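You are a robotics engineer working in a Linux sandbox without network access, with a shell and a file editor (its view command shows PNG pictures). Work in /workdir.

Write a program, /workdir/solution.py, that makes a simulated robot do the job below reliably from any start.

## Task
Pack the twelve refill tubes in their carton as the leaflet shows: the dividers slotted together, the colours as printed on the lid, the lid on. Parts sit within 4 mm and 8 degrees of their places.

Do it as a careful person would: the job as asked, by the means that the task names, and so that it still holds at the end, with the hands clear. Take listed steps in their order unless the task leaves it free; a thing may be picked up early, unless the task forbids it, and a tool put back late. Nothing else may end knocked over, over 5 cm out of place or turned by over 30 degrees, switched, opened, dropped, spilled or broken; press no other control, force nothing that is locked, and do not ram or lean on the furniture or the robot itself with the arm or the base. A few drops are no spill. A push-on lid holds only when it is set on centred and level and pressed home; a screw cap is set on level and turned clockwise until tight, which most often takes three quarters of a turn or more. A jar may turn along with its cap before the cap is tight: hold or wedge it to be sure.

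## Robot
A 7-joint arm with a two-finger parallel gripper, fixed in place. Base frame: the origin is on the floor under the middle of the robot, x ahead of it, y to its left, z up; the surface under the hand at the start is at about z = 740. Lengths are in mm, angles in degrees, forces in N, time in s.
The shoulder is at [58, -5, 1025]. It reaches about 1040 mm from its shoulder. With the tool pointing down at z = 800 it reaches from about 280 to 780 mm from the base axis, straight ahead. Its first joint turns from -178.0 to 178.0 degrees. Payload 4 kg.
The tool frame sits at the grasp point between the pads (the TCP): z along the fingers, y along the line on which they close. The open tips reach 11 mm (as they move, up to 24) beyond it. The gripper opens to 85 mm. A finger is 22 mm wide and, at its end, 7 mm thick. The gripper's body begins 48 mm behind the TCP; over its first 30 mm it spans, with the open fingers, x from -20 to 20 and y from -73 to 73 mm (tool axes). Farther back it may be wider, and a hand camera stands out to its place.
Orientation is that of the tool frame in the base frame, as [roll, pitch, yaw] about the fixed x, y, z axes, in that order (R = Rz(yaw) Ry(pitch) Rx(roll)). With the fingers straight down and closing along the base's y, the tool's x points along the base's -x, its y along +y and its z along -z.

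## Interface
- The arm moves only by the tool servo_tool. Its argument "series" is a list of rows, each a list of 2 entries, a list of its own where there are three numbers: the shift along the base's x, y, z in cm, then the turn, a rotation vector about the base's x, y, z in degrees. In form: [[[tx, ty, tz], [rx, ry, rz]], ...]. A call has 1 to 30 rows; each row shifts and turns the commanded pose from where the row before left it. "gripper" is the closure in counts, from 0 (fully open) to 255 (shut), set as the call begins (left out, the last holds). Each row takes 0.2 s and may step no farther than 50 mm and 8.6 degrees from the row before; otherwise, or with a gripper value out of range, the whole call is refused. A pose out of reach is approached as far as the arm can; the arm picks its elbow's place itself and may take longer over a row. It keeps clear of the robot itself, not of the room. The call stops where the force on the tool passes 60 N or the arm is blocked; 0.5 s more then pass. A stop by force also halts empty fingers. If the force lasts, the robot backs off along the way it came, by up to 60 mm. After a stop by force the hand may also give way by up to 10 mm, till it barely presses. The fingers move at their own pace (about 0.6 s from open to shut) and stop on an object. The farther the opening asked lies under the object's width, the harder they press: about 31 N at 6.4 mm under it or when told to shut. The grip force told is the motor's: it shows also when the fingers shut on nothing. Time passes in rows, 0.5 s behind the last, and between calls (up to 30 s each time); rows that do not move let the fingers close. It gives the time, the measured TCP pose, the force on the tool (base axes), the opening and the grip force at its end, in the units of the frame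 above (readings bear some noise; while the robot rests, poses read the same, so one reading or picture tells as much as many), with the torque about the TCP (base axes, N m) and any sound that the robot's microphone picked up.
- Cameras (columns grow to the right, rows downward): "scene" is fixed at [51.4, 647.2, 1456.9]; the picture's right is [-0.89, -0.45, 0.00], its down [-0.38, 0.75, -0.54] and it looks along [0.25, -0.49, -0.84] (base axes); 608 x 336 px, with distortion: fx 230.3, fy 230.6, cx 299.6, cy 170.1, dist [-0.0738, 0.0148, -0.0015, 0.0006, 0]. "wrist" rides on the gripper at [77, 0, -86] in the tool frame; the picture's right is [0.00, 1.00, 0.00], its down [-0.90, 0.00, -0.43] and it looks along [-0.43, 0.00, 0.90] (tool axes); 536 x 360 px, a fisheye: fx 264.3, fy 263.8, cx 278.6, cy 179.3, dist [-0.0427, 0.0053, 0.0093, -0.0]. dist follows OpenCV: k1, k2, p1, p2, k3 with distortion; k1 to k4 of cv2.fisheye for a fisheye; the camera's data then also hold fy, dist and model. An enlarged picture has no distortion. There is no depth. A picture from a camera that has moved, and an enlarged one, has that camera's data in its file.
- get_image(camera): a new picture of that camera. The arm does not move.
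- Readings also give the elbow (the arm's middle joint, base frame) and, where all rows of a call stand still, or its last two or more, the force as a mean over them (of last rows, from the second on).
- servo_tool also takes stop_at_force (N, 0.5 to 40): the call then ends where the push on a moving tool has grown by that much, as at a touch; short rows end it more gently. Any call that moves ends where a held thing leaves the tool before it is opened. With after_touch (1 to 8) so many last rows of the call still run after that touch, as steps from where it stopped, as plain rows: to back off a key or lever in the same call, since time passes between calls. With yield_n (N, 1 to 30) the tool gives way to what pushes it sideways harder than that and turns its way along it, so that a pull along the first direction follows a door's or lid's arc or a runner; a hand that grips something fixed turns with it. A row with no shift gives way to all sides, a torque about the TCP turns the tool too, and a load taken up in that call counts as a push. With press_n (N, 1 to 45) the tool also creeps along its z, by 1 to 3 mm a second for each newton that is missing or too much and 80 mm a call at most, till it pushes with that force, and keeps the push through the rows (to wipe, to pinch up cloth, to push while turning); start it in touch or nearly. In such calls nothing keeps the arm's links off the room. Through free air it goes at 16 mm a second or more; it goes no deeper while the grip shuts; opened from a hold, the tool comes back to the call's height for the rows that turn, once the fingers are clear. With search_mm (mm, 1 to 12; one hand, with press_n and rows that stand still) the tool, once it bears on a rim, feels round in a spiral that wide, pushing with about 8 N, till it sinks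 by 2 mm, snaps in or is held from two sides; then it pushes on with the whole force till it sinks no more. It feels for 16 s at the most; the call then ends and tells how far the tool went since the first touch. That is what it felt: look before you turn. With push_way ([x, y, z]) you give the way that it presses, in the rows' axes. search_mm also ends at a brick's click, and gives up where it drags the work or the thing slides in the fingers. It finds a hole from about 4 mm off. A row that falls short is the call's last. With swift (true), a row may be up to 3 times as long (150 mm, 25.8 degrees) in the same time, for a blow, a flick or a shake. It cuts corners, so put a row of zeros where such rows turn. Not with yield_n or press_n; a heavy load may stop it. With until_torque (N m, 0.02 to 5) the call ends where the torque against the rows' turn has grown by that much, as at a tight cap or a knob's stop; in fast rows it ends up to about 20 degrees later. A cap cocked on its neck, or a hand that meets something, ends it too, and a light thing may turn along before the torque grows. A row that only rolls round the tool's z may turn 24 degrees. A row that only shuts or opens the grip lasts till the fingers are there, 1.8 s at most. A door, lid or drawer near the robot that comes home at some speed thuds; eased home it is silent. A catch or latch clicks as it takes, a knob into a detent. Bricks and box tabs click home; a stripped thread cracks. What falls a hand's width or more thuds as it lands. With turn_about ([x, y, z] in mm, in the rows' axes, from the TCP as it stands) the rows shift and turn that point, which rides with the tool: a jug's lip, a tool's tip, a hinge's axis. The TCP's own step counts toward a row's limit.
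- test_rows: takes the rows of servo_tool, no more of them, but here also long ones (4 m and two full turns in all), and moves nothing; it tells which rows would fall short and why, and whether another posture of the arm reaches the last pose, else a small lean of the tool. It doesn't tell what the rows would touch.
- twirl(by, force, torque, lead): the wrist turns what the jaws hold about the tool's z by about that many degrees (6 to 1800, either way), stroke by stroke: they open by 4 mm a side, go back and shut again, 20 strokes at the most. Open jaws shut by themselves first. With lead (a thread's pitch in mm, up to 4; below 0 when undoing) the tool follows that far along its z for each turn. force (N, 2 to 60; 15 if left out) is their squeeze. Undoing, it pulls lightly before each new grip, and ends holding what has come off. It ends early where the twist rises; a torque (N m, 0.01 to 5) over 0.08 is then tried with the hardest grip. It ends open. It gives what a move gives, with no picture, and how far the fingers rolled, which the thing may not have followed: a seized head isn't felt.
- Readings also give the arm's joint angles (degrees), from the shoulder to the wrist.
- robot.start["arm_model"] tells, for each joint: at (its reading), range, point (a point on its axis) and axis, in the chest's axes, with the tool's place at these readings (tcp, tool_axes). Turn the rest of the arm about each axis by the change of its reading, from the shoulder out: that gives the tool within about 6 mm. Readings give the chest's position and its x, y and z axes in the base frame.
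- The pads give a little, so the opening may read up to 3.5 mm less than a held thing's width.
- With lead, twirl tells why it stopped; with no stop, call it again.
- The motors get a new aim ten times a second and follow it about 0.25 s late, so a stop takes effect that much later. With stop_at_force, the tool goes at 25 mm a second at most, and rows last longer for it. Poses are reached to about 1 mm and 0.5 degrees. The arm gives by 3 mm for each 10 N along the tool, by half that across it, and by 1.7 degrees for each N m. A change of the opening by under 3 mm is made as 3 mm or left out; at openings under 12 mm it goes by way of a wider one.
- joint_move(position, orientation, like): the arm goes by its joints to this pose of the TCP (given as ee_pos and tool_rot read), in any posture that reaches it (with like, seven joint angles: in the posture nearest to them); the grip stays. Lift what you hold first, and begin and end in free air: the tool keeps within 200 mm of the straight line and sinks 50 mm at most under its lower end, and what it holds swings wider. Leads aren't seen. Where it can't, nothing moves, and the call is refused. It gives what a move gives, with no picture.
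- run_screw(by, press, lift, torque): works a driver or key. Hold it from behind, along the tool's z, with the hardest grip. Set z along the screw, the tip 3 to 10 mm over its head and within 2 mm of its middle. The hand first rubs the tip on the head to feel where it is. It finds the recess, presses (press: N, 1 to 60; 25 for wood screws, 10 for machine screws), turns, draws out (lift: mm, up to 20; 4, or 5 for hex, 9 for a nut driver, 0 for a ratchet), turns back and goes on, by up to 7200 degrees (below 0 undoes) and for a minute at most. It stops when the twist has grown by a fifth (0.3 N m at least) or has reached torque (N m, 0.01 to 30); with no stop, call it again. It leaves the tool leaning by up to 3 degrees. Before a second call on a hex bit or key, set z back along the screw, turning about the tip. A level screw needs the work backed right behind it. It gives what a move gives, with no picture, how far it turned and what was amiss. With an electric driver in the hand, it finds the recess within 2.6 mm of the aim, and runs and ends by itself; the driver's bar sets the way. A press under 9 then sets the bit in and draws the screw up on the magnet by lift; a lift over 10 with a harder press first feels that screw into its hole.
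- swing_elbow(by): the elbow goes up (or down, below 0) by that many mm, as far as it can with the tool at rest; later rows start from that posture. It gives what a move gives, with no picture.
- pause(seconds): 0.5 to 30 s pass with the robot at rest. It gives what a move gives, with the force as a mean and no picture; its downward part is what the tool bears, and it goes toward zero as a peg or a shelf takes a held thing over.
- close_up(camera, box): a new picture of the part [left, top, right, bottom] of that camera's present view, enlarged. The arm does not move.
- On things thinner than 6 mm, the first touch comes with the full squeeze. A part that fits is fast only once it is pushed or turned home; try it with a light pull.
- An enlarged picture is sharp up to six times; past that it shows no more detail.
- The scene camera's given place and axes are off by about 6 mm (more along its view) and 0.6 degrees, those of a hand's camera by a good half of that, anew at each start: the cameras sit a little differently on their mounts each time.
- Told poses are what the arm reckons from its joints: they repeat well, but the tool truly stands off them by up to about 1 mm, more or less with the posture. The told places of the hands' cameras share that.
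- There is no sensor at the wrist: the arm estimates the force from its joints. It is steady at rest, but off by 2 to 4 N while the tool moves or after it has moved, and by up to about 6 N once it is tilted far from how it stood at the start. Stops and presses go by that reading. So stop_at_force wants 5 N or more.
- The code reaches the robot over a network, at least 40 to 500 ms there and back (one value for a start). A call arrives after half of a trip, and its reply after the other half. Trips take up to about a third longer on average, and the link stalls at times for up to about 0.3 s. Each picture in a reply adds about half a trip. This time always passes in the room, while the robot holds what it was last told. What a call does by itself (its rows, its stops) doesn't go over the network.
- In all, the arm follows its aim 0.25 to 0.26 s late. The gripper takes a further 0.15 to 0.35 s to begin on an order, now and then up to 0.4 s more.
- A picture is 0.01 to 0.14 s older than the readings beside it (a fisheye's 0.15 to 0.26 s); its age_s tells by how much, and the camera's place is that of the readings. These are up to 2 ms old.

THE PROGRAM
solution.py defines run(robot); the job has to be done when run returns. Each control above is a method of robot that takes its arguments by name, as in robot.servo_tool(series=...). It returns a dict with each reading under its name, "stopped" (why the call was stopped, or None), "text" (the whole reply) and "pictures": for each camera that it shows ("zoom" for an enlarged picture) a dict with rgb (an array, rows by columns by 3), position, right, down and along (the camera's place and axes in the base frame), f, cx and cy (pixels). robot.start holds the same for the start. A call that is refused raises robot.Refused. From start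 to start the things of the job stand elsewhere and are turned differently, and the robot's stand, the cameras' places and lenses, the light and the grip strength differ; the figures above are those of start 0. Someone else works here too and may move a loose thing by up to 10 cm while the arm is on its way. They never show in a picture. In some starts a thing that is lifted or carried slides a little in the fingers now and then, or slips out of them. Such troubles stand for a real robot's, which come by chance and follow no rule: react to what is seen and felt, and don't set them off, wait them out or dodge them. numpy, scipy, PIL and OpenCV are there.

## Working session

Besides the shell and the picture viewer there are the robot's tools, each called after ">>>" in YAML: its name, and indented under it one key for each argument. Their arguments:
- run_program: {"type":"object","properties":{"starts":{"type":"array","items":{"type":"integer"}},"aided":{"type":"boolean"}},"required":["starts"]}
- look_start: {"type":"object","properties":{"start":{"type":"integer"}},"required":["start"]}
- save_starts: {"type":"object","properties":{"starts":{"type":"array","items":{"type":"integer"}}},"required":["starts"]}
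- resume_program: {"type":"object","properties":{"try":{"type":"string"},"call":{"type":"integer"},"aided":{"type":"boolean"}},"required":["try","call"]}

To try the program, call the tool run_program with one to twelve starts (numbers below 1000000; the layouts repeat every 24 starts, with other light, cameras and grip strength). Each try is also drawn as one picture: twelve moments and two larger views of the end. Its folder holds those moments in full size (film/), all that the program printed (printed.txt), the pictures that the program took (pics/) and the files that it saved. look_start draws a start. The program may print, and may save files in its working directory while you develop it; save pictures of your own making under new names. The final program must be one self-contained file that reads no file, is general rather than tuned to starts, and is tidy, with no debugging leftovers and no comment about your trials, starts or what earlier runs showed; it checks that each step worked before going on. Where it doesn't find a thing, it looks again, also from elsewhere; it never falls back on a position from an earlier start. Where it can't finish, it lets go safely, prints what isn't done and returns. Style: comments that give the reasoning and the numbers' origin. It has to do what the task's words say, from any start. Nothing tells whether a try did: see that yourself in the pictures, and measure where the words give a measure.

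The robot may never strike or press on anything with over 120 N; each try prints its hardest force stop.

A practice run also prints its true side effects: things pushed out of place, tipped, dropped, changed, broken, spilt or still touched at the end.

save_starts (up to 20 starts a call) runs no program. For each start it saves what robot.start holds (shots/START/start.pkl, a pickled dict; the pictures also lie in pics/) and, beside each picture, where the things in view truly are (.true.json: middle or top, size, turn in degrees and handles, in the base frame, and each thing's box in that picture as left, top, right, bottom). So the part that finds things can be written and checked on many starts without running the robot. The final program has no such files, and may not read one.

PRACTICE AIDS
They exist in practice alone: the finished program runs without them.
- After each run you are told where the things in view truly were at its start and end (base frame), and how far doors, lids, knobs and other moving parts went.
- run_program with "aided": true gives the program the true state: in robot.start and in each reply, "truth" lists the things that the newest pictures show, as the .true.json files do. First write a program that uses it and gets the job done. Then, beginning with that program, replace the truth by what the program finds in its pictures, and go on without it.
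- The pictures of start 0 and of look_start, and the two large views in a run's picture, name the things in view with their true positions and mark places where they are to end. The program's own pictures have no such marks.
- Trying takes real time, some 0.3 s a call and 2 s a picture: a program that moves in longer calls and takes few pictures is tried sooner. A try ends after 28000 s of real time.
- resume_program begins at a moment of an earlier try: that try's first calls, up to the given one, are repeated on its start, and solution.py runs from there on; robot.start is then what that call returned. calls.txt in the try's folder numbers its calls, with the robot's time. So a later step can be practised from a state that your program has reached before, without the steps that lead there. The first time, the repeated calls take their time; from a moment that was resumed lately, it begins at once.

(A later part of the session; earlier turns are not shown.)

```bash
cd /workdir; cat src/k_job.py
```

```text
# ---------------------------------------------------------------- the job

class Trouble(Exception):
    """A step went wrong in a way that looking and trying again may mend."""


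class Impasse(Exception):
    """Nothing is left to try."""


class Packer:
    # Overviews as (radius from the shoulder, azimuth from the carton): a near and a far ring, then the fringe.
    OVERVIEWS = ((430, 0), (430, 40), (540, 35), (540, 0), (540, -35), (430, -40))
    FRINGE = ((470, -20), (470, 20), (470, -65), (470, 60), (620, -35), (620, 30), (380, -75), (380, 70))

    def __init__(self, robot):
        self.robot, self.arm = robot, Arm(robot)
        self.reach = self.arm.reach
        self.bench = Bench(self.reach)
        self.mount, self.mat = np.zeros(6), None

    # ---- moving

    def holds(self, grip):
        """The pads give, and a tube that hangs by its cap's edge reads thinner still."""
        return max(grip.width - 7, 1.2) < self.arm.opening < grip.width + 5

    def load(self):
        """Where the held part is taken to be."""
        return self.arm.tool * self.bench.grip.inverse()

    def check_hold(self):
        """The fingers close up on a part that slips out, and the move ends there."""
        bench, part = self.bench, self.bench.held
        if part and not self.holds(bench.grip):
            part.pose, part.lost = self.load(), True
            bench.held = bench.grip = None
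            raise Trouble(f"the {part.name} slipped out of the fingers")

    def travel(self, goal, exactly=True):
        """Up, across and down to the goal; for a look, wherever the arm gets to will do."""
        bench, arm = self.bench, self.arm
        for attempt in range(3):
            if attempt == 2 or arm.flipped:
                self.untangle()
            start, end = (bench.lifted(tool, arm.opening) for tool in (arm.tool, goal))
            poses = bench.way_across(arm, start, end)
            if start.p[2] > arm.tool.p[2] + 1:
                poses = arm.way(arm.tool, start, 20.0, arc=False) + poses
            if end.p[2] > goal.p[2] + 1:
                poses += arm.way(end, goal, arc=False)
            arrived = arm.follow(poses)
            self.check_hold()
            if not arrived and np.linalg.norm(arm.last["contact_force"]) > 20 or "force" in str(arm.last["stopped"]):
                bench.headroom = TUBE_HEIGHT    # nothing that can fall on the carton stands higher
            arm.raise_elbow()
            if arrived or attempt and not exactly:
                return
        raise Trouble("the arm did not get through: " + str(arm.last["stopped"] or "out of reach"))

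    def untangle(self):
        """Brings the joints back to the posture that Reach reckons with. A joint move strays by up to 200 mm
        and sinks by up to 50, so it begins near the robot and 60 mm over the leaflet's top."""
        arm, (radius, azimuth) = self.arm, self.reach.polar(self.arm.tool.p)
        LOG('UNTANGLE')
        self.rise()
        arm.straight(Pose(self.reach.point(min(radius, 540), azimuth, self.bench.table + 325), arm.tool.R))
        if arm.tool.p[2] > self.bench.table + 300:
            outlook = self.bench.outlook(540, np.clip(azimuth, -70, 70))
            arm.follow(arm.way(arm.tool, outlook))
            arm.unwind(outlook)
        self.check_hold()

    def feel(self, *goals, force=8):
        """Lines up over the first goal and feels its way through them at 20 mm/s; gives how far short it ended.
        8 N is clear of the 4 N by which the force reading strays."""
        arm = self.arm
        arm.straight(Pose((*goals[0].p[:2], arm.tool.p[2]), goals[0].R))
        self.check_hold()
        legs = zip((arm.tool,) + goals, goals)
        arm.follow([pose for start, end in legs for pose in arm.way(start, end, 4.0, arc=False)], stop_at_force=force)
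        self.check_hold()
        return float(np.linalg.norm(arm.tool.p - goals[-1].p))

    def rise(self, back=UP):
        """Backs off 20 mm, then goes up to where it passes over everything."""
        arm = self.arm
        clear = arm.tool.shifted(20 * back)
        arm.follow(arm.way(arm.tool, clear, 10.0, arc=False)
                   + arm.way(clear, self.bench.lifted(clear, arm.opening), 15.0, arc=False))
        self.check_hold()

    def let_go(self, pose):
        """Opens just enough, and leaves the part to be looked at in the pose it was meant to have."""
        bench, part, grip = self.bench, self.bench.held, self.bench.grip
        self.arm.grip(grip.release)
        bench.held = bench.grip = None
        part.pose, part.known = pose, False
        self.rise(part.approach(pose, grip))

    # ---- looking

    def look(self):
        picture = self.robot.get_image(camera="wrist")["pictures"]["wrist"]
        sight = Sight(picture, self.arm.tool, self.arm.opening, self.mat).remount(self.mount)
        self.mat = sight.mat
        return sight

    def past_load(self, sight):
        part = self.bench.held
        return sight.without([self.load()(1.05 * box_corners(*part.body[0]))]) if part else sight

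    def overview(self, radius, azimuth):
        self.travel(self.bench.outlook(radius, azimuth), exactly=False)
        return self.past_load(self.look())

    def look_round(self, point):
        """Three close sights of a point, from its left, its front and its right."""
        radius, azimuth = self.reach.polar(point)
        sights = []
        for yaw, lean, back in ((-80, 0, 30), (0, 20, 50), (80, 0, 30)):
            spot = self.reach.point(np.clip(radius, 410, 640) - back, azimuth, self.bench.table + 185)
            self.travel(Pose(spot, hand_axes(azimuth + yaw, lean, azimuth)), exactly=False)
            sights.append(self.look())
        return sights

    def watch_tubes(self, sights, point):
        """Brings the loose tubes round a point up to date, for they may have been moved into the way."""
        plan = Plan(point, 130)
        for colour in COLOURS:
            for tube in self.bench.loose(colour)[:1]:
                tube.search(sights, plan)

    def find(self, thing):
        """Looks from over the thing's last place, then from ever farther overviews, till it is seen. A part
        that is not found as it should stand is taken to have fallen, and the round is made once more."""
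        bench = self.bench
        azimuth = self.reach.polar(bench.carton.pose.p)[1]
        spots = [(radius, azimuth + by) for radius, by in self.FRINGE + self.OVERVIEWS]
        if thing.pose:
            thing.lost = thing.lost or isinstance(thing, Part) and not thing.is_ready()
            radius, toward = self.reach.polar(thing.pose.p)
            spots.sort(key=lambda spot: np.linalg.norm(self.reach.point(spot[0] + 90, spot[1], 0) - thing.pose.p))
            spots[:0] = [(min(radius - 60, 620), toward + by) for by in (-7, 7)]
        for _ in range(2):
            sights = []
            for radius, toward in spots:
                sights.append(self.overview(radius, toward))
                if thing.lost and len(sights) < 2:
                    continue
                thing.search(sights[-4:], Plan(self.reach.point(radius + 130, toward, 0), 450, 2.5))
                if thing.lost:
                    thing.search_fallen(sights[-3:], self.look_round)
                if thing.known:
                    return
            thing.lost = isinstance(thing, Part) and thing.pose is not None
        raise Impasse(f"the {thing.name} was not found")

    def work_azimuth(self):
        """Which way the red and blue things on the mat lie in the scene camera's picture."""
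        scene = Sight(self.robot.start["pictures"]["scene"])
        on_mat = cv2.blur(scene.fields["mat"], (25, 25)) > 0.3
        rows, columns = np.nonzero(on_mat & (np.maximum(scene.fields["red"], scene.fields["blue"]) > 0.7))
        polar = map(self.reach.polar, scene.on_level(np.column_stack([columns, rows]), TABLE + TUBE_HEIGHT / 2))
        near = [azimuth for radius, azimuth in polar if 300 < radius < 950 and abs(azimuth) < 110]
        return float(np.percentile(near, 75) if len(near) > 20 else self.reach.polar(self.arm.tool.p)[1])

    def survey(self):
        """Finds the carton, calibrates the camera on it, and finds everything round it."""
        bench, carton = self.bench, self.bench.carton
        sights = []
        for azimuth in self.work_azimuth() + np.array([0, 35, -35, 70, -70, 105, -105]):
            sights.append(self.overview(470, azimuth))
            carton.search(sights, Plan(self.reach.point(600, azimuth, 0), 450, 2.5))
            if carton.known:
                break
        else:
            raise Impasse("the carton was not found")
        azimuth = self.reach.polar(carton.pose.p)[1]
        sights += [self.overview(radius, azimuth + by) for radius, by in self.OVERVIEWS]
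        middle = self.reach.point(600, azimuth, 0)
        bench.leaflet.search(sights, Plan(middle, 500, 4.0))
        sights += self.look_round(carton.pose.p)
        self.mount, carton.pose = calibrate(sights, carton.pose)
        bench.table = carton.pose.p[2]
        sights = [sight.remount(self.mount) for sight in sights]
        LOG('mount', self.mount, carton.pose, fit(sights, carton_outline, carton.pose)[1:])
        plan = Plan(middle, 600, 2.5)
        bench.note_mat(sights, plan)
        for thing in [bench.lid, *bench.racks] + bench.tubes[::4]:
            thing.search(sights, plan)
        LOG('unknown', [part.name for part in bench.parts if not part.known])
        if not bench.lid.known:
            self.find(bench.lid)

    # ---- taking and putting

    def choose(self, parts, place):
        """A part and a grip for it, and whether it can go straight to the place or has to be set down on the way.
        Where none can be taken, one is slid to where that may go better."""
        bench = self.bench
        # Far parts are held askew, which the carton's middle leaves more room for than its ends.
        order = 1 if abs(place.p[0]) > 2.2 * PITCH else -1
        known = sorted((part for part in parts if part.known), key=lambda part: order * self.reach.polar(part.pose.p)[0])
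        strays = [part for part in known if not part.is_ready() or bench.carton.covers(part.pose.p)]
        for group in (strays, known):
            for part in group:
                grip = part.is_ready() and bench.plan(part, part.pose, [bench.carton.pose * place], part.drop)
                if grip:
                    return part, grip, True
            for part in group:
                for targets, drop in bench.rests(part):
                    grip = bench.plan(part, part.pose, targets, drop)
                    if grip:
                        return part, grip, False
        for part in known:
            if self.dislodge(part):
                part.known, part.lost = False, part is not bench.lid
                raise Trouble(f"the {part.name} could not be taken where it lay")
        raise Impasse(f"there is no way to take the {parts[0].name}")

    def dislodge(self, part):
        """Moves a part that cannot be taken; False if that cannot be done either. A drag would take along
        whatever a divider lies on, so that one is pushed from the side."""
        bench = self.bench
        if isinstance(part, Tube) and part.is_ready() or isinstance(part, Divider) and part.racked:
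            return False
        if not isinstance(part, Divider) or lowest(part.body, part.pose) < bench.table + 2.5:
            if any(self.slide(part, shift) for shift in bench.ways_out(part)):
                return True
        path = isinstance(part, Divider) and bench.best_shove(part)
        if path:
            self.arm.grip(0)
            self.travel(bench.raised(path[0], 0))
            self.feel(*path)
            self.rise(unit(4 * UP + unit(path[0].p - path[1].p)))
        return bool(path)

    def slide(self, part, shift):
        """Drags a part along with the shut fingertips resting on it; False if the hand has no way there."""
        bench, arm = self.bench, self.arm
        touch, stroke = bench.best_touch(part, shift)
        LOG('SLIDE', part.name, shift, stroke, touch, touch and lean_and_yaw(touch.R))
        if not touch:
            return False
        arm.grip(0)
        self.travel(bench.raised(touch, 0))
        if self.feel(touch.shifted(UP)) < 4:
            start = arm.tool.p
            arm.follow([arm.tool] * 4, press_n=7, push_way=[0, 0, -1])
            # The press and the friction each put the arm up to 2 mm off, which the next stroke makes up for.
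            for _ in range(4):
                rest = (start + stroke - arm.tool.p) * (1, 1, 0)
                if np.linalg.norm(rest) < 0.7 or np.linalg.norm(arm.last["contact_force"]) > 20:
                    break
                arm.straight(arm.tool.shifted(rest), step=4.0, press_n=7, push_way=[0, 0, -1])
            part.pose = part.pose.shifted((arm.tool.p - start) * (1, 1, 0))
        self.rise()
        return True

    def take(self, part, grip):
        """Looks at the part from above and again between the fingers, and closes them."""
        bench, arm = self.bench, self.arm
        if abs(arm.opening - grip.spread) > 2:
            arm.grip(grip.spread)
        self.travel(bench.way_in(part, part.pose, grip)[0])
        sights, expected = [self.look()], part.pose
        self.watch_tubes(sights, expected.p)
        if part.is_ready():
            part.note(part.confirm(sights, part.pose))
        if not part.known or apart(part.pose, expected) > 10:
            part.lost = not (part.known or part is bench.lid or isinstance(part, Divider) and part.racked)
            raise Trouble(f"the {part.name} was not where it had been seen")
        _, near, tool = bench.way_in(part, part.pose, grip)
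        if bench.room(tool, grip.spread, bench.around(part)) < -0.5:
            raise Trouble(f"something stood too near the {part.name}")
        # Fingertips that are meant to touch the table aim 2.5 mm lower, to be sure that they do.
        lower = 2.5 if lowest(hand_boxes(grip.width), tool) < bench.table + 1 else 0.0
        if self.feel(near, tool.shifted(-UP * lower)) > 3 + lower or part.has_left(self.look()):
            fault = f"the {part.name} was not between the fingers"
        else:
            arm.grip(0)
            if self.holds(grip):
                bench.held, bench.grip, part.known = part, part.settled(grip.at(part.pose.inverse() * arm.tool)), False
                for other in bench.parts:
                    if other.known and not other.is_ready() and clearance(part.body, part.pose, other.pose(other.shape)) < 10:
                        other.known = False     # it may have leaned on this one
                self.rise(part.approach(part.pose, grip))
                return
            fault = f"the fingers closed to {arm.opening:.0f} mm on the {part.name}"
            arm.grip(grip.spread)
        bench.misses.append(tool)
        part.known = False
        self.rise(part.approach(part.pose, grip))
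        raise Trouble(fault)

    def aim(self, part, place):
        """Brings the held part near its place, and looks at both. Gives the pose that it is to have, and how
        far short of that the fingers have to let go."""
        bench, carton = self.bench, self.bench.carton
        for _ in range(4):
            if not carton.known:
                self.find(carton)
            _, target, height = bench.best_put(part, bench.grip, [carton.pose * place], part.drop)
            if not target:
                raise Trouble(f"there is no way to put the {part.name} in as it is held")
            sights, expected, grip = [], carton.pose, bench.grip
            for _ in range(3):
                self.travel(bench.viewpoint(sights) if sights else bench.raised(target * grip, grip.width, part, grip))
                sight = self.look()
                LOG('HELD', self.robot.n, part.name, self.load())
                seen = part.in_hand(sight, self.load())
                if seen:
                    LOG('in hand', self.load().local(seen.p), turn_of(self.load().R.T @ seen.R))
                    bench.grip = grip.at(seen.inverse() * self.arm.tool)
                sights.append(self.past_load(sight))
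                carton.note(carton.confirm(sights, expected))
                if carton.known:
                    break
            if carton.known and apart(carton.pose, expected) < 8 and apart(bench.grip, grip) < 8:
                return carton.pose * expected.inverse() * target, height
        raise Trouble("the carton was not where it had been seen")

    def put(self, part, place):
        """Lowers the part into its place, lets go if it got there, and looks where it is."""
        bench, arm, carton = self.bench, self.arm, self.bench.carton
        target, height = self.aim(part, place)
        grip, goal = bench.grip, target * bench.grip
        # Aiming 1.5 mm low makes sure that a part which can reach the floor does.
        self.feel(goal.shifted(UP * (height or -1.5)))
        left = arm.tool.p[2] - goal.p[2]
        LOG('left', part.name, height, left)
        arrived = left < part.leeway
        if arrived and part is bench.lid:
            # Pressed home with 25 N, under which the arm gives 7.5 mm; if it goes all the way, nothing is under it.
            arrived = not arm.straight(goal.shifted(-UP * 14), step=2.0, stop_at_force=25)
            self.check_hold()
        elif arrived:
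            arrived = not carton.has_left(self.past_load(self.look()))
        if not arrived:
            carton.known = False
            self.rise()
            raise Trouble(f"the {part.name} missed its place, {left:.0f} mm short of home")
        self.let_go(target)
        if isinstance(part, Divider) and left > 3:
            self.tamp(target, grip)
        part.note(part.confirm([self.look()], target, FREE if part is bench.lid else None))
        part.lost = not part.known
        LOG('placed', part.known and (carton.pose * place).local(part.pose.p))

    def tamp(self, pose, grip):
        """Follows a divider that was let go early down with one of the shut fingertips."""
        self.arm.grip(0)
        left = self.feel(pose * Grip(grip.shifted((0, 3.5, 0)), 0, 0, 0).down_to(-2), force=15)
        LOG('tamped', left)
        self.rise()

    def set_down(self):
        """Puts the held part on the best of its resting places, else where it was taken."""
        bench, part, grip = self.bench, self.bench.held, self.bench.grip
        options = (bench.best_put(part, grip, targets, drop) for targets, drop in bench.rests(part))
        _, target, height = next((option for option in options if option[1]), (0, part.pose, 0.0))
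        LOG('SET DOWN', part.name, target, height)
        self.travel(bench.raised(target * grip, grip.width, part, grip))
        sights = [self.past_load(self.look())]
        self.watch_tubes(sights, target.p)
        rack = next((rack for rack in bench.racks if rack.pose and clearance(rack.body, rack.pose, target(part.shape)) < 4), None)
        if rack:
            seat = rack.pose.inverse() * target
            rack.refresh(sights)
            if apart(rack.pose * seat, target) > 25:
                raise Trouble("the rack was not where it had been seen")
            target = rack.pose * seat
        if part is not bench.lid and clearance(part.body, target, bench.obstacles(rack)) < 0:
            raise Trouble(f"the spot for the {part.name} was taken")
        left = self.feel((target * grip).shifted(UP * (height or -1.5)))
        LOG('left', left)
        self.let_go(target)
        part.note(part.confirm([self.look()], target) if part.is_ready() else None)
        part.lost = not part.known

    def install(self, parts, place):
        """Brings one of these parts to the place; after a mishap it takes stock and goes on from there."""
        bench = self.bench
        if bench.packed_at(place):
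            return
        parts = [part for part in parts if not part.packed]
        for _ in range(20):
            try:
                if bench.held:
                    self.set_down()
                if not bench.carton.known or any(part.lost for part in parts if part is not bench.lid):
                    self.find(bench.carton)
                for part in parts:
                    if not part.known and (part.pose or not any(other.known for other in parts)):
                        self.find(part)
                    if part.sits(place):
                        part.packed, part.place = True, place
                        bench.headroom, bench.misses = 0.0, []
                        return
                part, grip, direct = self.choose(parts, place)
                LOG('TAKE', part.name, part.pose, direct)
                self.take(part, grip)
                if direct:
                    self.put(part, place)
            except Trouble as trouble:
                print("Again:", trouble)
        raise Impasse(f"a {parts[0].name} would not go in")

    def inspect(self):
        """Looks at all tubes before the lid hides them, and gives those that stand off the middle of their cells.
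        2.5 mm leaves 1.5 of the task's 4 to the camera's error."""
        bench, carton = self.bench, self.bench.carton
        sights = self.look_round(carton.pose.p)
        carton.note(carton.confirm(sights, carton.pose))
        if not carton.known:
            self.find(carton)
            sights = self.look_round(carton.pose.p)
        for tube in bench.tubes:
            tube.note(tube.confirm(sights, tube.now()))
            tube.packed = tube.sits(tube.place)
        LOG('inspect', [np.round(tube.off(tube.place)[:2], 1).tolist() if tube.known else None for tube in bench.tubes])
        return [tube for tube in bench.tubes if tube.packed and np.linalg.norm(tube.off(tube.place)) > 2.5]

    def pack(self):
        """In the leaflet's order: short dividers, long divider, back row, front row, lid."""
        bench = self.bench
        self.survey()
        for parts in (bench.dividers[:-1], bench.dividers[-1:]):
            for place in parts[0].places:
                self.install(parts, place)
        away = bench.carton.pose.R[:, 1] @ (bench.carton.pose.p - self.reach.shoulder)
        cells = sorted(zip(Tube.places, bench.lid.colours), key=lambda cell: -away * cell[0].p[1])
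        for rounds_left in (3, 2, 1, 0):
            for place, colour in cells:
                self.install(bench.loose(colour), place)
            askew = self.inspect()
            if not rounds_left or not askew and not bench.loose():
                break
            for tube in askew:
                self.slide(tube, (tube.now().p - tube.pose.p) * (1, 1, 0))
        if bench.loose():
            raise Impasse("the tubes would not stay in their cells")
        for tube in askew:
            print(f"Not done: a {tube.name} stays {np.linalg.norm(tube.off(tube.place)):.1f} mm off the middle of its cell")
        self.install([bench.lid], Lid.places[0])

    def withdraw(self):
        """Sets down what is still held and takes the hand well clear."""
        if self.bench.held:
            self.set_down()
        self.rise()
        self.arm.straight(self.arm.tool.shifted(UP * 40))


def run(robot):
    packer = Packer(robot)
    for step in (packer.pack, packer.withdraw):
        try:
            step()
        except (Trouble, Impasse, robot.Refused) as reason:
            print("Stopped:", reason)
    left = [part.name for part in packer.bench.parts if not part.packed]
    print("Not packed: " + ", ".join(left) if left else "Packed.")
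```

```bash
cd /workdir; cat src/a_head.py src/b_const.py src/c_geom.py src/c_hand.py src/d_view.py src/e_sight.py
```

```text
"""Pack twelve refill tubes in their carton: short dividers, long divider, tubes, lid.

Lengths are in mm, angles in degrees, forces in N. Things are found by fitting their
known shapes to the wrist camera's pictures; every part is looked at just before it is
taken, again in the hand over the carton, and once more after it is let go.
"""
from bisect import bisect_left
from copy import copy
from itertools import product

import cv2
import numpy as np
from scipy import ndimage
from scipy.optimize import least_squares
from scipy.spatial import cKDTree
from scipy.spatial.transform import Rotation


# ---------------------------------------------------------------- the parts, measured

TABLE = 740.0                           # as the task gives it; the survey measures it
COLOURS = ("red", "blue", "yellow")
PITCH = 44.0                            # between grooves, between cells, between the lid's dots
CARTON = np.array([133.0, 53.0, 70.0])  # half length, half width, height
RIM = np.array([131.5, 51.5])           # the middle of the wall's cut edge
FLOOR = 3.0                             # the carton's floor over the table
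ROW = 22.25                             # a row of cells from the carton's middle
SHORT, LONG = 50.0, 129.5               # half lengths of the dividers
DIVIDER_HEIGHT, DIVIDER_THICKNESS = 40.0, 3.0
NOTCH = 20.0                            # how deep the dividers are slotted
RACK_HEIGHT, RACK_PITCH = 24.0, 32.0    # the dividers' holders, and the spacing of their slots
RACKED = 50.0                           # a racked divider's top over the table
TUBE_RADIUS, TUBE_HEIGHT = 16.0, 60.0   # the cap is the widest part
BODY_RADIUS, LABEL = 14.8, 7.2          # under the cap; the coloured label begins this high
LID = np.array([136.5, 57.0, 27.0])     # half length, half width, height
DOT_ROW, DOT_RADIUS = 30.8, 13.75       # the printed dots
BAR = np.array([41.0, 9.0, 27.0])       # the handle: half length, half width, top over the lid's
CAMERA = np.array([76.9, 0.0, -86.3])   # the wrist camera's told place in the tool frame
MAT = np.array([95.0, 122.0, 108.0])    # the table's green mat in neutral light
LEAFLET = np.array([210.0, 297.0, 27.0])  # an A3 sheet: half width, slant height, lean back in degrees

# ---------------------------------------------------------------- geometry

ALONG, ACROSS, UP = np.eye(3)
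FINGERS_DOWN = np.diag([1.0, -1.0, -1.0])


def wrap(angle, period=360.0):
    return (angle + period / 2) % period - period / 2


def unit(v):
    return v / np.maximum(np.linalg.norm(v, axis=-1, keepdims=True), 1e-9)


def heading(angle):
    return np.array([np.cos(np.radians(angle)), np.sin(np.radians(angle)), 0.0])


def bearing(v):
    return float(np.degrees(np.arctan2(v[1], v[0])))


def turn(vector):
    """Rotation matrix of a rotation vector given in degrees."""
    return cv2.Rodrigues(np.radians(np.asarray(vector, float)))[0]


def turn_of(matrix):
    return np.degrees(Rotation.from_matrix(matrix).as_rotvec())


def angle_between(a, b):
    return float(np.degrees(np.arccos(np.clip(unit(a) @ unit(b), -1, 1))))


class Pose:
    """A place and an orientation; called on points, it carries them to the outer frame."""

    def __init__(self, p=(0, 0, 0), R=np.eye(3)):
        self.p, self.R = np.array(p, float), np.array(R, float)

    @staticmethod
    def flat(x, y, z, yaw):
        return Pose((x, y, z), turn((0, 0, yaw)))

    def __call__(self, points):
        return np.asarray(points, float) @ self.R.T + self.p

    def __mul__(self, other):
        return Pose(self(other.p), self.R @ other.R)

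    def inverse(self):
        return Pose(-self.p @ self.R, self.R.T)

    def local(self, points):
        return (np.asarray(points, float) - self.p) @ self.R

    def shifted(self, by):
        return Pose(self.p + by, self.R)

    def nudged(self, six):
        """Shifted and turned along and about its own axes."""
        return self * Pose(six[:3], turn(six[3:]))

    def moved(self, six):
        """Shifted and turned along and about the outer axes."""
        return Pose(self.p + six[:3], turn(six[3:]) @ self.R)

    @property
    def yaw(self):
        return bearing(self.R[:, 0])

    @property
    def tilt(self):
        return angle_between(self.R[:, 2], UP)


def apart(a, b):
    """How far two poses differ, with a degree counted as 2 mm, as at a long part's end."""
    return float(np.linalg.norm(a.p - b.p) + 2 * np.linalg.norm(turn_of(a.R @ b.R.T)))


def hand_axes(yaw, lean=0.0, toward=0.0):
    """Tool axes: fingers down, camera on the side `yaw`, tips swung by `lean` `toward` a bearing."""
    return turn(lean * heading(toward - 90)) @ turn((0, 0, yaw)) @ FINGERS_DOWN


def lean_and_yaw(R):
    """The reverse of hand_axes, with the lean as a rotation vector that turns along with the yaw."""
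    lean = unit(np.cross(-UP, R[:, 2])) * angle_between(-UP, R[:, 2])
    yaw = bearing(turn(-lean) @ R[:, 0])
    return lean @ turn((0, 0, yaw)), yaw


# ---------------------------------------------------------------- the hand's shape

def tip_reach(opening):
    """How far the fingertips stand beyond the TCP: they swing on 57 mm links, 11 mm when open."""
    return np.sqrt(57.15 ** 2 - (opening / 2 - 4.9) ** 2) - 32.6


def hand_boxes(opening):
    """The hand as boxes (low corner, high corner) in the tool frame; the camera sees the first nine."""
    tip, y = tip_reach(opening), opening / 2
    finger = [((-11, y, tip - 6.5), (11, y + 7, tip)),
              ((-11, y, tip - 42), (11, y + 13.3, tip - 6.5)),
              ((-19, y, tip - 62), (19, y + 33, tip - 42)),
              ((-19, 0.8 * y, -80), (19, max(y + 33, 63), tip - 62))]
    mirrored = [((x0, -y1, z0), (x1, -y0, z1)) for (x0, y0, z0), (x1, y1, z1) in finger]
    rest = [((-20, -40, -85), (20, 40, -48)),       # palm
            ((-52, -45, -150), (45, 45, -80)),      # motor
            ((45, -18, -130), (102, 18, -76)),      # camera
            ((40, -47, -180), (84, 47, -126)),      # the arm's own camera housing
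            ((-50, -50, -350), (50, 50, -150))]     # wrist
    return np.array(finger + mirrored + rest, float)


def box_corners(low, high):
    return np.array([(x, y, z) for x in (low[0], high[0]) for y in (low[1], high[1]) for z in (low[2], high[2])])


def lowest(boxes, frame):
    """The height of the lowest corner of boxes that ride on a frame."""
    return float(frame.p[2] + np.minimum(boxes[:, 0] * frame.R[2], boxes[:, 1] * frame.R[2]).sum(1).min())


def clearance(boxes, frame, points):
    """The least distance from the points to boxes that ride on `frame`; below 0 inside one."""
    if not len(points):
        return np.inf
    local = frame.local(points)[:, None]
    outside = np.maximum(boxes[:, 0] - local, local - boxes[:, 1])
    return float((np.linalg.norm(np.maximum(outside, 0), axis=-1) + np.minimum(outside.max(-1), 0)).min())

# ---------------------------------------------------------------- pictures

class View:
    """One picture with its lens and its place. `mount` corrects the told place of the camera."""

    def __init__(self, picture, tool=None, opening=None):
        self.rgb = np.asarray(picture["rgb"])
        self.height, self.width = self.rgb.shape[:2]
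        self.focal = np.array([picture["f"], picture.get("fy", picture["f"])])
        self.centre = np.array([picture["cx"], picture["cy"]])
        self.fisheye = picture.get("model") == "fisheye"
        self.dist = np.append(picture.get("dist", []), np.zeros(5))
        axes = np.column_stack([picture["right"], picture["down"], picture["along"]])
        # The hand camera's place is reckoned from the TCP, so that what is seen and what is moved to agree.
        self.told = Pose(picture["position"] if tool is None else tool(CAMERA), Rotation.from_matrix(axes).as_matrix())
        self.pose = self.told
        self.tool, self.opening = tool, opening

    def remount(self, mount):
        self.pose = self.told.nudged(mount)
        return self

    def _fish(self, t):
        k = self.dist
        return 1 + t ** 2 * (k[0] + t ** 2 * (k[1] + t ** 2 * (k[2] + t ** 2 * k[3])))

    def _bend(self, a, b):
        k = self.dist
        r2 = np.minimum(a * a + b * b, 4.0)
        g = 1 + r2 * (k[0] + r2 * (k[1] + r2 * k[4]))
        return (a * g + 2 * k[2] * a * b + k[3] * (r2 + 2 * a * a),
                b * g + 2 * k[3] * a * b + k[2] * (r2 + 2 * b * b))

    def project(self, points, pose=None):
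        x, y, z = np.moveaxis((pose or self.pose).local(points), -1, 0)
        if self.fisheye:
            r = np.maximum(np.hypot(x, y), 1e-9)
            t = np.minimum(np.arctan2(r, z), 1.5)
            scale = t * self._fish(t) / r
            a, b = x * scale, y * scale
        else:
            z = np.maximum(z, 1.0)
            a, b = self._bend(x / z, y / z)
        return np.stack([a, b], -1) * self.focal + self.centre

    def rays(self, pixels):
        a, b = np.moveaxis((np.asarray(pixels, float) - self.centre) / self.focal, -1, 0)
        if self.fisheye:
            t = seen = np.maximum(np.hypot(a, b), 1e-9)
            for _ in range(6):
                t = seen / self._fish(t)
            d = [a / seen * np.sin(t), b / seen * np.sin(t), np.cos(t)]
        else:
            x, y = a, b
            for _ in range(8):
                bent = self._bend(x, y)
                x, y = x + a - bent[0], y + b - bent[1]
            d = [x, y, np.ones_like(x)]
        return unit(np.stack(d, -1)) @ self.pose.R.T

    def on_level(self, pixels, z):
        """Where the rays of these pixels meet the level plane at height z."""
        d = self.rays(pixels)
        return self.pose.p + d * ((z - self.pose.p[2]) / np.minimum(d[..., 2], -0.02))[..., None]



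def ramp(x, low, high):
    return np.clip((x - low) / (high - low), 0, 1).astype(np.float32)


def sample(field, pixels):
    pixels = np.asarray(pixels, np.float32)
    if not pixels.size:
        return np.zeros(pixels.shape[:-1])
    flat = pixels.reshape(-1, pixels.shape[-2], 2)
    return cv2.remap(field, flat, None, cv2.INTER_LINEAR).reshape(pixels.shape[:-1])


class Sight(View):
    """A picture sorted into soft masks of the things' colours, with the green mat as the grey card."""

    def __init__(self, picture, tool=None, opening=None, mat=None):
        super().__init__(picture, tool, opening)
        hue, saturation, value = np.moveaxis(cv2.cvtColor(self.rgb, cv2.COLOR_RGB2HSV), -1, 0)
        green = (hue > 38) & (hue < 100) & (saturation > 28) & (saturation < 160) & (value > 55)
        self.mat = np.median(self.rgb[green], 0) if green.sum() > 2000 else MAT if mat is None else mat
        r, g, b = np.moveaxis((self.rgb * (MAT / self.mat)).astype(np.float32), -1, 0)
        total = r + g + b + 12
        warm, sunny = (r - g) / total, (g - b) / total
        self.fields = {
            "light": r,
            "red": ramp(warm - 1.2 * np.maximum(sunny - 0.03, 0), 0.06, 0.22),
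            "blue": ramp(-sunny, 0.04, 0.16),
            "yellow": ramp(sunny - np.maximum(warm - 0.08, 0), 0.12, 0.22),
            "card": ramp(warm, 0.0, 0.04) * ramp(warm, 0.22, 0.17) * ramp(sunny, 0.02, 0.05) * ramp(sunny, 0.19, 0.15),
            "mat": ramp(warm, -0.02, -0.05) * ramp(sunny, -0.03, 0.0) * ramp(sunny, 0.15, 0.1),
            "white": ramp(np.minimum(np.minimum(r, g), b), 140, 170) * ramp(np.abs(warm) + np.abs(sunny), 0.08, 0.05)}
        # A blurred colour reaches far into a dark ground; weighted by its brightness, it ends at the true edge.
        self.fields.update({"lit " + name: self.fields[name] * np.maximum(r, b) / 100 for name in COLOURS + ("card",)})
        self.fields["dark"] = ramp(r, 75, 55)
        self.fields["dot"] = np.maximum.reduce([self.fields[name] for name in COLOURS])
        self.fields["base"] = ramp(np.minimum(np.minimum(r, g), b), 90, 130) * (1 - self.fields["mat"] - self.fields["dot"]).clip(0)
        self.clear = np.ones((self.height, self.width), np.float32)
        if tool is not None:
            # The fisheye's picture is a disc, black from 1.07 focal lengths out.
            rows, columns = np.indices(self.clear.shape)
            self.clear[np.hypot(columns - self.centre[0], rows - self.centre[1]) > 1.07 * self.focal[0]] = 0
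            for low, high in hand_boxes(opening)[:9]:
                self.hide(tool(box_corners(low - 1.5, high + 1.5)))

    def hide(self, points):
        """Leaves out the part of the picture that a convex thing covers; its edges bend in a fisheye."""
        share = np.linspace(0, 1, 7)[:, None, None, None]
        pixels = self.project(points[:, None] * share + points * (1 - share)).reshape(-1, 2)
        cv2.fillConvexPoly(self.clear, cv2.convexHull(pixels.round().astype(np.int32)), 0)

    def without(self, solids):
        """A copy in which these convex things are left out."""
        sight = copy(self)
        sight.clear = self.clear.copy()
        for corners in solids:
            sight.hide(corners)
        return sight

    def sees(self, points):
        return sample(self.clear, self.project(np.atleast_2d(points))) > 0.99
```

```bash
cd /workdir; cat src/f_fit.py src/g_things.py
```

```text
# ---------------------------------------------------------------- coarse search and fine fit

class Plan:
    """A square of the table seen from straight above, pieced together from sights."""

    def __init__(self, centre, half, step=2.0):
        self.step = step
        ticks = np.arange(-half, half + step, step)
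        self.xy = np.stack(np.meshgrid(ticks, ticks), -1) + np.asarray(centre)[:2]

    def pixels(self, sight, z):
        return sight.project(np.dstack([self.xy, np.full(self.xy.shape[:2], z)]))

    def layer(self, sights, z, read, unseen=0.0):
        """The mean over the sights of read(sight, pixels) on the level z; near sights count more."""
        total, weight = np.full(self.xy.shape[:2], 1e-3 * unseen), 1e-3
        for sight in sights:
            pixels = self.pixels(sight, z)
            share = sample(sight.clear, pixels) / (1 + ((self.xy - sight.pose.p[:2]) ** 2).sum(-1) / 250 ** 2) ** 2
            total, weight = total + share * read(sight, pixels), weight + share
        return (total / weight).astype(np.float32)

    def colour(self, sights, z, name, unseen=0.0):
        return self.layer(sights, z, lambda sight, pixels: sample(sight.fields[name], pixels), unseen)

    def cut_edges(self, sights, z):
        """Card's cut edges face the light: brown lines under 10 mm wide, brighter than both sides."""
        def read(sight, pixels):
            line = cv2.morphologyEx(sample(sight.fields["light"], pixels), cv2.MORPH_TOPHAT, np.ones((5, 5)))
            return ramp(line, 4, 30) * sample(sight.fields["card"], pixels)
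        return cv2.GaussianBlur(cv2.dilate(self.layer(sights, z, read), np.ones((3, 3))), (0, 0), 1.0)

    def covers(self, point, margin=25):
        return bool((self.xy[0, 0] + margin < point[:2]).all() and (point[:2] < self.xy[-1, -1] - margin).all())

    def within(self, pose, half_length, half_width):
        local = (self.xy - pose.p[:2]) @ pose.R[:2, :2]
        return (np.abs(local) < (half_length, half_width)).all(-1)

    def mean_under(self, layer, points, yaw):
        """For every place, the layer's mean under the points when they are put there, turned by yaw."""
        cells = np.round(points[:, :2] @ turn((0, 0, yaw))[:2, :2].T / self.step).astype(int)
        half = np.abs(cells).max()
        kernel = np.zeros((2 * half + 1, 2 * half + 1), np.float32)
        np.add.at(kernel, (cells[:, 1] + half, cells[:, 0] + half), 1 / len(points))
        return cv2.filter2D(layer, -1, kernel, borderType=cv2.BORDER_CONSTANT)

    def best(self, score, yaws, z):
        """The flat pose with the highest score(yaw), and that score."""
        found = []
        for yaw in yaws:
            scores = score(yaw)
            at = np.unravel_index(scores.argmax(), scores.shape)
            found.append((Pose.flat(*self.xy[at], z, yaw), float(scores[at])))
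        return max(found, key=lambda f: f[1])


class Edges:
    """Points on a thing's edges, in its own frame: `along` the edge, `out` across it, and the half
    width of a bright line there (0 for a step that falls outward)."""

    def __init__(self, field, points, along, out, half=0.0):
        self.field, self.points = field, np.asarray(points, float)
        self.along, self.out = (np.broadcast_to(np.asarray(v, float), self.points.shape) for v in (along, out))
        self.half = half

    def trace(self, sight, pose, span):
        """Looks `span` pixels to both sides of each visible point. Gives the points that show an edge,
        its pixels and normals, and how many points are visible."""
        at = sight.project(pose(self.points))
        seen = sample(sight.clear, at) > 0.99
        if not seen.any():
            return np.zeros((0, 3)), np.zeros((0, 2)), np.zeros((0, 2)), 0
        points, at = self.points[seen], at[seen]
        tangent = unit(sight.project(pose(points + self.along[seen])) - at)
        normal = tangent[:, ::-1] * (1, -1)
        scale = ((sight.project(pose(points + self.out[seen])) - at) * normal).sum(1)
        normal *= np.where(scale < 0, -1, 1)[:, None]
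        width = self.half * np.abs(scale)[:, None]
        steps = np.arange(-span, span + 0.01, 0.2)

        def read(name, offset):
            middle = at[:, None] + normal[:, None] * (steps + offset)[..., None]
            return sum(sample(sight.fields[name], middle + k * tangent[:, None]) for k in (-0.7, 0.0, 0.7)) / 3

        response = read(self.field, width - 0.7) - read(self.field, width + 0.7)
        if self.half:
            # Against white paper the line's outer side is a step up instead.
            response = np.maximum(response, -response * read("white", width + 2))
            rise = read(self.field, 0.7 - width) - read(self.field, -0.7 - width)
            response = (response + rise - 0.5 * np.abs(response - rise)) / 2
        response = ndimage.gaussian_filter1d(response, 1.5, axis=1)
        peak = np.clip(response.argmax(1), 1, len(steps) - 2)
        before, top, after = (response[np.arange(len(peak)), peak + k] for k in (-1, 0, 1))
        ok = (top > (6 if self.field == "light" else 0.15)) & (top >= np.maximum(before, after))
        marks = at + normal * (steps[peak] + 0.1 * (after - before) / np.maximum(2 * top - before - after, 1e-6))[:, None]
        ok[ok] = sample(sight.clear, marks[ok]) > 0.99
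        return points[ok], marks[ok], normal[ok], len(points)


FLAT, UPRIGHT, SHIFT, FREE = [0, 1, 5], [0, 1], [0, 1, 2], [0, 1, 2, 3, 4, 5]


def six_of(values, free):
    six = np.zeros(6)
    six[free] = values
    return six


def misses(sight, pose, traced, camera=None):
    points, marks, normals, _ = traced
    return ((sight.project(pose(points), camera) - marks) * normals).sum(1)


def softened(errors, scale):
    """Residuals whose squares sum to the Cauchy loss, so that a stray mark counts for little."""
    return scale * np.sign(errors) * np.sqrt(np.log1p((errors / scale) ** 2))


def fit(sights, outline, pose, free=FLAT, spans=(6, 3, 2)):
    """Moves the pose till the edges that outline(sight, pose) lists lie on those in the pictures.
    Gives the pose and, for each kind of edge, how many points agree and how many are visible."""
    for span in spans:
        traces = [[(sight, edges.trace(sight, pose, span)) for edges in outline(sight, pose)] for sight in sights]

        def residuals(values):
            moved = pose.moved(six_of(values, free))
            errors = np.concatenate([misses(sight, moved, traced) for row in traces for sight, traced in row])
            # The pull toward the guess keeps it from drifting along edges that do not fix it.
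            return np.append(softened(errors, span / 4), values / 4)
        values = least_squares(residuals, np.zeros(len(free))).x
        pose = pose.moved(six_of(values, free))
    agree = np.array([[(np.abs(misses(sight, pose, traced)) < 1).sum() for sight, traced in row] for row in traces])
    visible = np.array([[traced[3] for _, traced in row] for row in traces])
    return pose, agree.sum(0), visible.sum(0)


def hunt(sights, part, table):
    """The likeliest poses of a part that may lie anyhow, best first, and the best one's score, 1 at most.
    Each of the part's probes is (field, points, weight): points that should show that field, or not, if
    the weight is below 0. Trial poses are strewn on the first field and bred."""
    random = np.random.default_rng(0)
    middle, half = part.body[0].mean(0), np.ptp(part.body[0], axis=0) / 2

    def score(centres, axes):
        total = np.zeros(len(centres))
        for sight in sights:
            for field, points, weight in part.probes(middle + ((sight.pose.p - centres)[:, None] @ axes)):
                pixels = sight.project(centres[:, None] + (points - middle) @ axes.transpose(0, 2, 1))
                total += weight * ((2 * sample(sight.fields[field], pixels) - 1) * sample(sight.clear, pixels)).mean(1)
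        sunk = table - 2 - centres[:, 2] + np.abs(axes[:, 2]) @ half
        return total / len(sights) - np.maximum(sunk, 0) / 40

    def jolted(axes, by):
        return Rotation.from_rotvec(np.radians(by)).as_matrix() @ axes

    seeds, count = [], 8000
    for sight in sights:
        pixels = np.argwhere(sight.fields[part.probes(middle)[0][0]] * sight.clear > 0.6)[:, ::-1]
        pixels = pixels[np.linalg.norm((sight.on_level(pixels, table + 25) - part.pose.p)[:, :2], axis=1) < part.strays_by]
        if len(pixels):
            axes = jolted(random.choice(part.postures, count), random.uniform(0, 360, (count, 1)) * UP)
            axes = jolted(axes, random.normal(0, 20, (count, 3)) * random.integers(0, 2, (count, 1)))
            heights = table + np.abs(axes[:, 2]) @ half + random.uniform(-35, CARTON[2], count).clip(0)
            seeds.append((sight.on_level(random.choice(pixels, count), heights), axes))
    if not seeds:
        return [], 0.0
    centres, axes = map(np.vstack, zip(*seeds))
    # Each of the best climbs on its own, so that a good start is not crowded out by a lucky one.
    best = np.argsort(-score(centres, axes))[:120]
    centres, axes = centres[best], axes[best]
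    for size in np.geomspace(6, 0.4, 28):
        jolts = random.normal(0, size, (len(centres), 24, 6)) * (np.arange(24) > 0)[:, None]
        centres = (centres[:, None] + jolts[..., :3]).reshape(-1, 3)
        axes = jolted(np.repeat(axes, 24, 0), 1.5 * jolts[..., 3:].reshape(-1, 3))
        scores = score(centres, axes).reshape(-1, 24)
        keep = np.argsort(-scores.max(1))[:max(8, int(0.9 * len(scores)))]
        best = 24 * keep + scores.argmax(1)[keep]
        centres, axes = centres[best], axes[best]
    return [Pose(centre - R @ middle, R) for centre, R in zip(centres, axes)], float(scores.max())



# ---------------------------------------------------------------- the things
# The carton's frame is on the table under its middle; a divider's and a lid's in the middle of the top;
# a tube's in its centre. x runs along the length, z is up.

def line(start, end, step=4.0):
    start, end = np.array(start, float), np.array(end, float)
    return np.linspace(start, end, int(np.linalg.norm(end - start) / step) + 1)


def rectangle(half_length, half_width, z, step=4.0):
    corners = [(-half_length, -half_width, z), (half_length, -half_width, z),
               (half_length, half_width, z), (-half_length, half_width, z)]
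    return np.vstack([line(corners[i - 1], corners[i], step) for i in range(4)])


def sheet_of(half_length, half_width, z=0.0, step=6.0):
    return np.vstack([line((-half_length, v, z), (half_length, v, z), step)
                      for v in np.linspace(-half_width, half_width, int(2 * half_width / step) + 1)])


def carton_outline(sight=None, pose=None):
    (u, v), z = RIM, CARTON[2]
    return ([Edges("light", line((5 - u, s * v, z), (u - 5, s * v, z), 6), (1, 0, 0), (0, s, 0), 1.1) for s in (-1, 1)]
            + [Edges("light", line((s * u, 4 - v, z), (s * u, v - 4, z)), (0, 1, 0), (s, 0, 0), 1.1) for s in (-1, 1)])


def search_carton(sights, plan, table):
    z = table + CARTON[2]
    edges = plan.cut_edges(sights, z)
    filled = 1 - np.maximum(plan.colour(sights, z, "mat", 0.3), plan.colour(sights, z, "white"))
    near_mat = cv2.dilate(plan.colour(sights, table, "mat", 0.3), np.ones((15, 15)))
    walls = [e.points for e in carton_outline()]
    sides, ends, inside = np.vstack(walls[:2]), np.vstack(walls[2:]), sheet_of(*RIM - 6)
    around = np.vstack(walls) * (1.2, 1.5, 0)
    return plan.best(lambda yaw: (plan.mean_under(edges, sides, yaw) + plan.mean_under(edges, ends, yaw)) / 2
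                     * plan.mean_under(filled, inside, yaw) ** 3 * plan.mean_under(near_mat, around, yaw),
                     np.arange(0, 180, 2.5), table)


def calibrate(sights, carton):
    """The wrist camera's true seat on its mount, and the carton's pose and so the table's height, from
    the rim in all sights: views from opposite sides tell a camera's error from the carton's place."""
    mount = np.zeros(6)
    for span in (8, 5, 3, 2):
        traces = [(sight, edges.trace(sight.remount(mount), carton, span))
                  for sight in sights for edges in carton_outline()]

        def residuals(x):
            moved = carton.nudged(six_of(x[6:], [0, 1, 2, 5]))
            return np.concatenate([misses(sight, moved, traced, sight.told.nudged(x[:6])) for sight, traced in traces]
                                  + [x[:3] / 20, x[3:6] / 2, x[6:] / 50])
        x = least_squares(residuals, np.append(mount, np.zeros(4)), loss="cauchy", f_scale=span / 5).x
        mount, carton = x[:6], carton.nudged(six_of(x[6:], [0, 1, 2, 5]))
    return mount, carton


def divider_outline(half_length):
    """Of a standing one: the top edge as a bright line, in two halves, and its two ends."""
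    return ([Edges("light", line((s * 8, 0, 0), (s * (half_length - 3), 0, 0), 3), (1, 0, 0), (0, 1, 0), 1.5)
             for s in (-1, 1)]
            + [Edges("light", line((s * half_length, -0.4, 0), (s * half_length, 0.4, 0), 0.2), (0, 1, 0), (s, 0, 0))
               for s in (-1, 1)])


def borders(half_length, step):
    """A divider's four edges in its middle plane, as (points, along, out)."""
    x, z = half_length, -DIVIDER_HEIGHT
    return ([(line((4 - x, 0, at), (x - 4, 0, at), step), ALONG, s * UP) for at, s in ((0, 1), (z, -1))]
            + [(line((s * x, 0, -4), (s * x, 0, z + 4), 0.75 * step), UP, s * ALONG) for s in (-1, 1)])


def plate_outline(half_length, sight, pose):
    """Of a fallen one: its silhouette, which is the far face's border where a cut edge shows, else the near one's."""
    eye, edges = pose.local(sight.pose.p), []
    for points, along, out in borders(half_length, 4):
        face = -ACROSS * np.sign(eye[1] * (eye - points[0]) @ out)
        edges.append(Edges("lit card", points + face * DIVIDER_THICKNESS / 2, along, out + face))
    return edges


def search_dividers(sights, plan, table, half_length, offsets, yaws, others):
    """A rack with dividers at these offsets across it, away from the other things' (pose, half sizes)."""
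    z = table + RACKED
    edges = plan.cut_edges(sights, z)
    dark = plan.colour(sights, table + 15, "dark")
    mat = plan.colour(sights, z, "mat", 0.5)
    for pose, half in others:
        edges[plan.within(pose, half[0] + 8, half[1] + 8)] = 0
    tops = np.vstack([line((-half_length, v, 0), (half_length, v, 0), 2) for v in offsets])
    beyond = np.vstack([line((s * (half_length + 5), v, 0), (s * (half_length + 25), v, 0), 2)
                        for v in offsets for s in (-1, 1)])
    rack = np.vstack([sheet_of(half_length / 2, 14) + (0, v, 0) for v in offsets])
    return plan.best(lambda yaw: (plan.mean_under(edges, tops, yaw) - 0.3 * plan.mean_under(edges, beyond, yaw))
                     * ramp(plan.mean_under(dark, rack, yaw), -0.1, 0.2)
                     * ramp(plan.mean_under(mat, beyond, yaw), -0.2, 0.4), yaws, z)


def search_rack(sights, plan, table, half):
    """An empty rack: a dark block with the mat round it."""
    dark = plan.colour(sights, table + RACK_HEIGHT - 4, "dark", 0.5)
    inside, around = rectangle(*half - 3, 0), rectangle(*half + 6, 0)
    return plan.best(lambda yaw: plan.mean_under(dark, inside, yaw) - plan.mean_under(dark, around, yaw),
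                     np.arange(0, 180, 2.0), table + RACKED)


def ring(radius, count):
    angles = np.linspace(0, 2 * np.pi, count, endpoint=False)
    return radius * np.column_stack([np.cos(angles), np.sin(angles), np.zeros(count)])


def lid_dots():
    return np.array([((i - 2.5) * PITCH, side * DOT_ROW, 0) for side in (1, -1) for i in range(6)])


def lid_outline(sight, pose):
    """The printed dots, against the white squares they sit on, but for what the handle hides or is seen too flat."""
    eye, out, edges = pose.local(sight.pose.p), ring(1, 12), []
    for dot in lid_dots():
        rays = unit(eye - dot - DOT_RADIUS * out)
        passed = dot + DOT_RADIUS * out + rays / np.maximum(rays[:, 2:], 0.01) * np.linspace(0, BAR[2], 8)[:, None, None]
        shown = out[(rays[:, 2] > 0.35) & ~(np.abs(passed[..., :2]) < BAR[:2] + 3).all(-1).any(0)]
        edges.append(Edges("dot", dot + DOT_RADIUS * shown, np.cross(UP, shown), shown))
    return edges


def search_lid(sights, plan, z, yaws):
    dotted, white = plan.colour(sights, z, "dot"), plan.colour(sights, z, "white")
    dots = np.vstack([dot + ring(7, 6) for dot in lid_dots()])
    corners = np.vstack([dot + ring(22, 8)[1::2] for dot in lid_dots()])
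    return plan.best(lambda yaw: plan.mean_under(dotted, dots, yaw) * ramp(plan.mean_under(white, corners, yaw), 0, 0.6),
                     yaws, z)


def read_lid(sights, lid):
    """The colour of each dot, in the order of lid_dots; None unless there are four of each."""
    colours = []
    for dot in lid_dots():
        spots = lid(dot + ring(7, 8))
        colours.append(max(COLOURS, key=lambda name: sum(
            (sample(s.fields[name], s.project(spots)) * s.sees(spots)).sum() for s in sights)))
    return colours if all(colours.count(name) == 4 for name in COLOURS) else None


def tube_outline(colour, sight, pose):
    """The coloured silhouette: the outer arcs of the cap's top and the label's foot, and the two sides."""
    eye, out, top = pose.local(sight.pose.p), ring(1, 36), TUBE_HEIGHT / 2
    edges = []
    for radius, z, end in ((TUBE_RADIUS, top - 0.5, 1), (BODY_RADIUS, LABEL - top, -1)):
        arc = out[(out @ eye > radius) != (end * (eye[2] - z) > 0)]
        edges.append(Edges("lit " + colour, radius * arc + UP * z, np.cross(UP, arc), arc))
    away = np.hypot(*eye[:2])
    side = np.degrees(np.arccos(min(TUBE_RADIUS / away, 1)))
    levels = [(TUBE_RADIUS, z) for z in (26, 22, 18)] + [(BODY_RADIUS, z) for z in (2, -4, -10, -16)]
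    spots = [(r * heading(bearing(eye) + s * side), z) for s in (-1, 1) for r, z in levels if away > 40]
    points = np.array([p + UP * z for p, z in spots]).reshape(-1, 3)
    return edges + [Edges("lit " + colour, points, UP, unit(points * (1, 1, 0)))]


def search_tubes(sights, plan, table, colour):
    """Places where a standing tube's colour fills its section at every height, best first."""
    disc = np.vstack([ring(r, 12) for r in (5, 9, 13)])
    levels = [plan.mean_under(plan.colour(sights, table + z, colour), disc, 0) for z in (12, 35, TUBE_HEIGHT)]
    score = np.minimum.reduce(levels) + 0.2 * levels[-1]
    peaks = np.argwhere((score == ndimage.maximum_filter(score, int(28 / plan.step))) & (score > 0.7))
    return [Pose((*plan.xy[i, j], table + TUBE_HEIGHT / 2)) for i, j in sorted(peaks, key=lambda at: -score[tuple(at)])]


def search_leaflet(sights, plan, table, facing):
    """The foot of the white sheet: x along it, y away from the robot."""
    white = plan.colour(sights, table, "white")
    half = LEAFLET[0]
    paper, before = sheet_of(half, 6) + (0, 12, 0), sheet_of(half, 6) - (0, 12, 0)
    beside = np.vstack([sheet_of(12, 6) + (s * (half + 20), 6, 0) for s in (-1, 1)])
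    return plan.best(lambda yaw: plan.mean_under(white, paper, yaw) - plan.mean_under(white, before, yaw)
                     - 0.5 * plan.mean_under(white, beside, yaw), facing - 90 + np.arange(-70, 70, 2.0), table)
```

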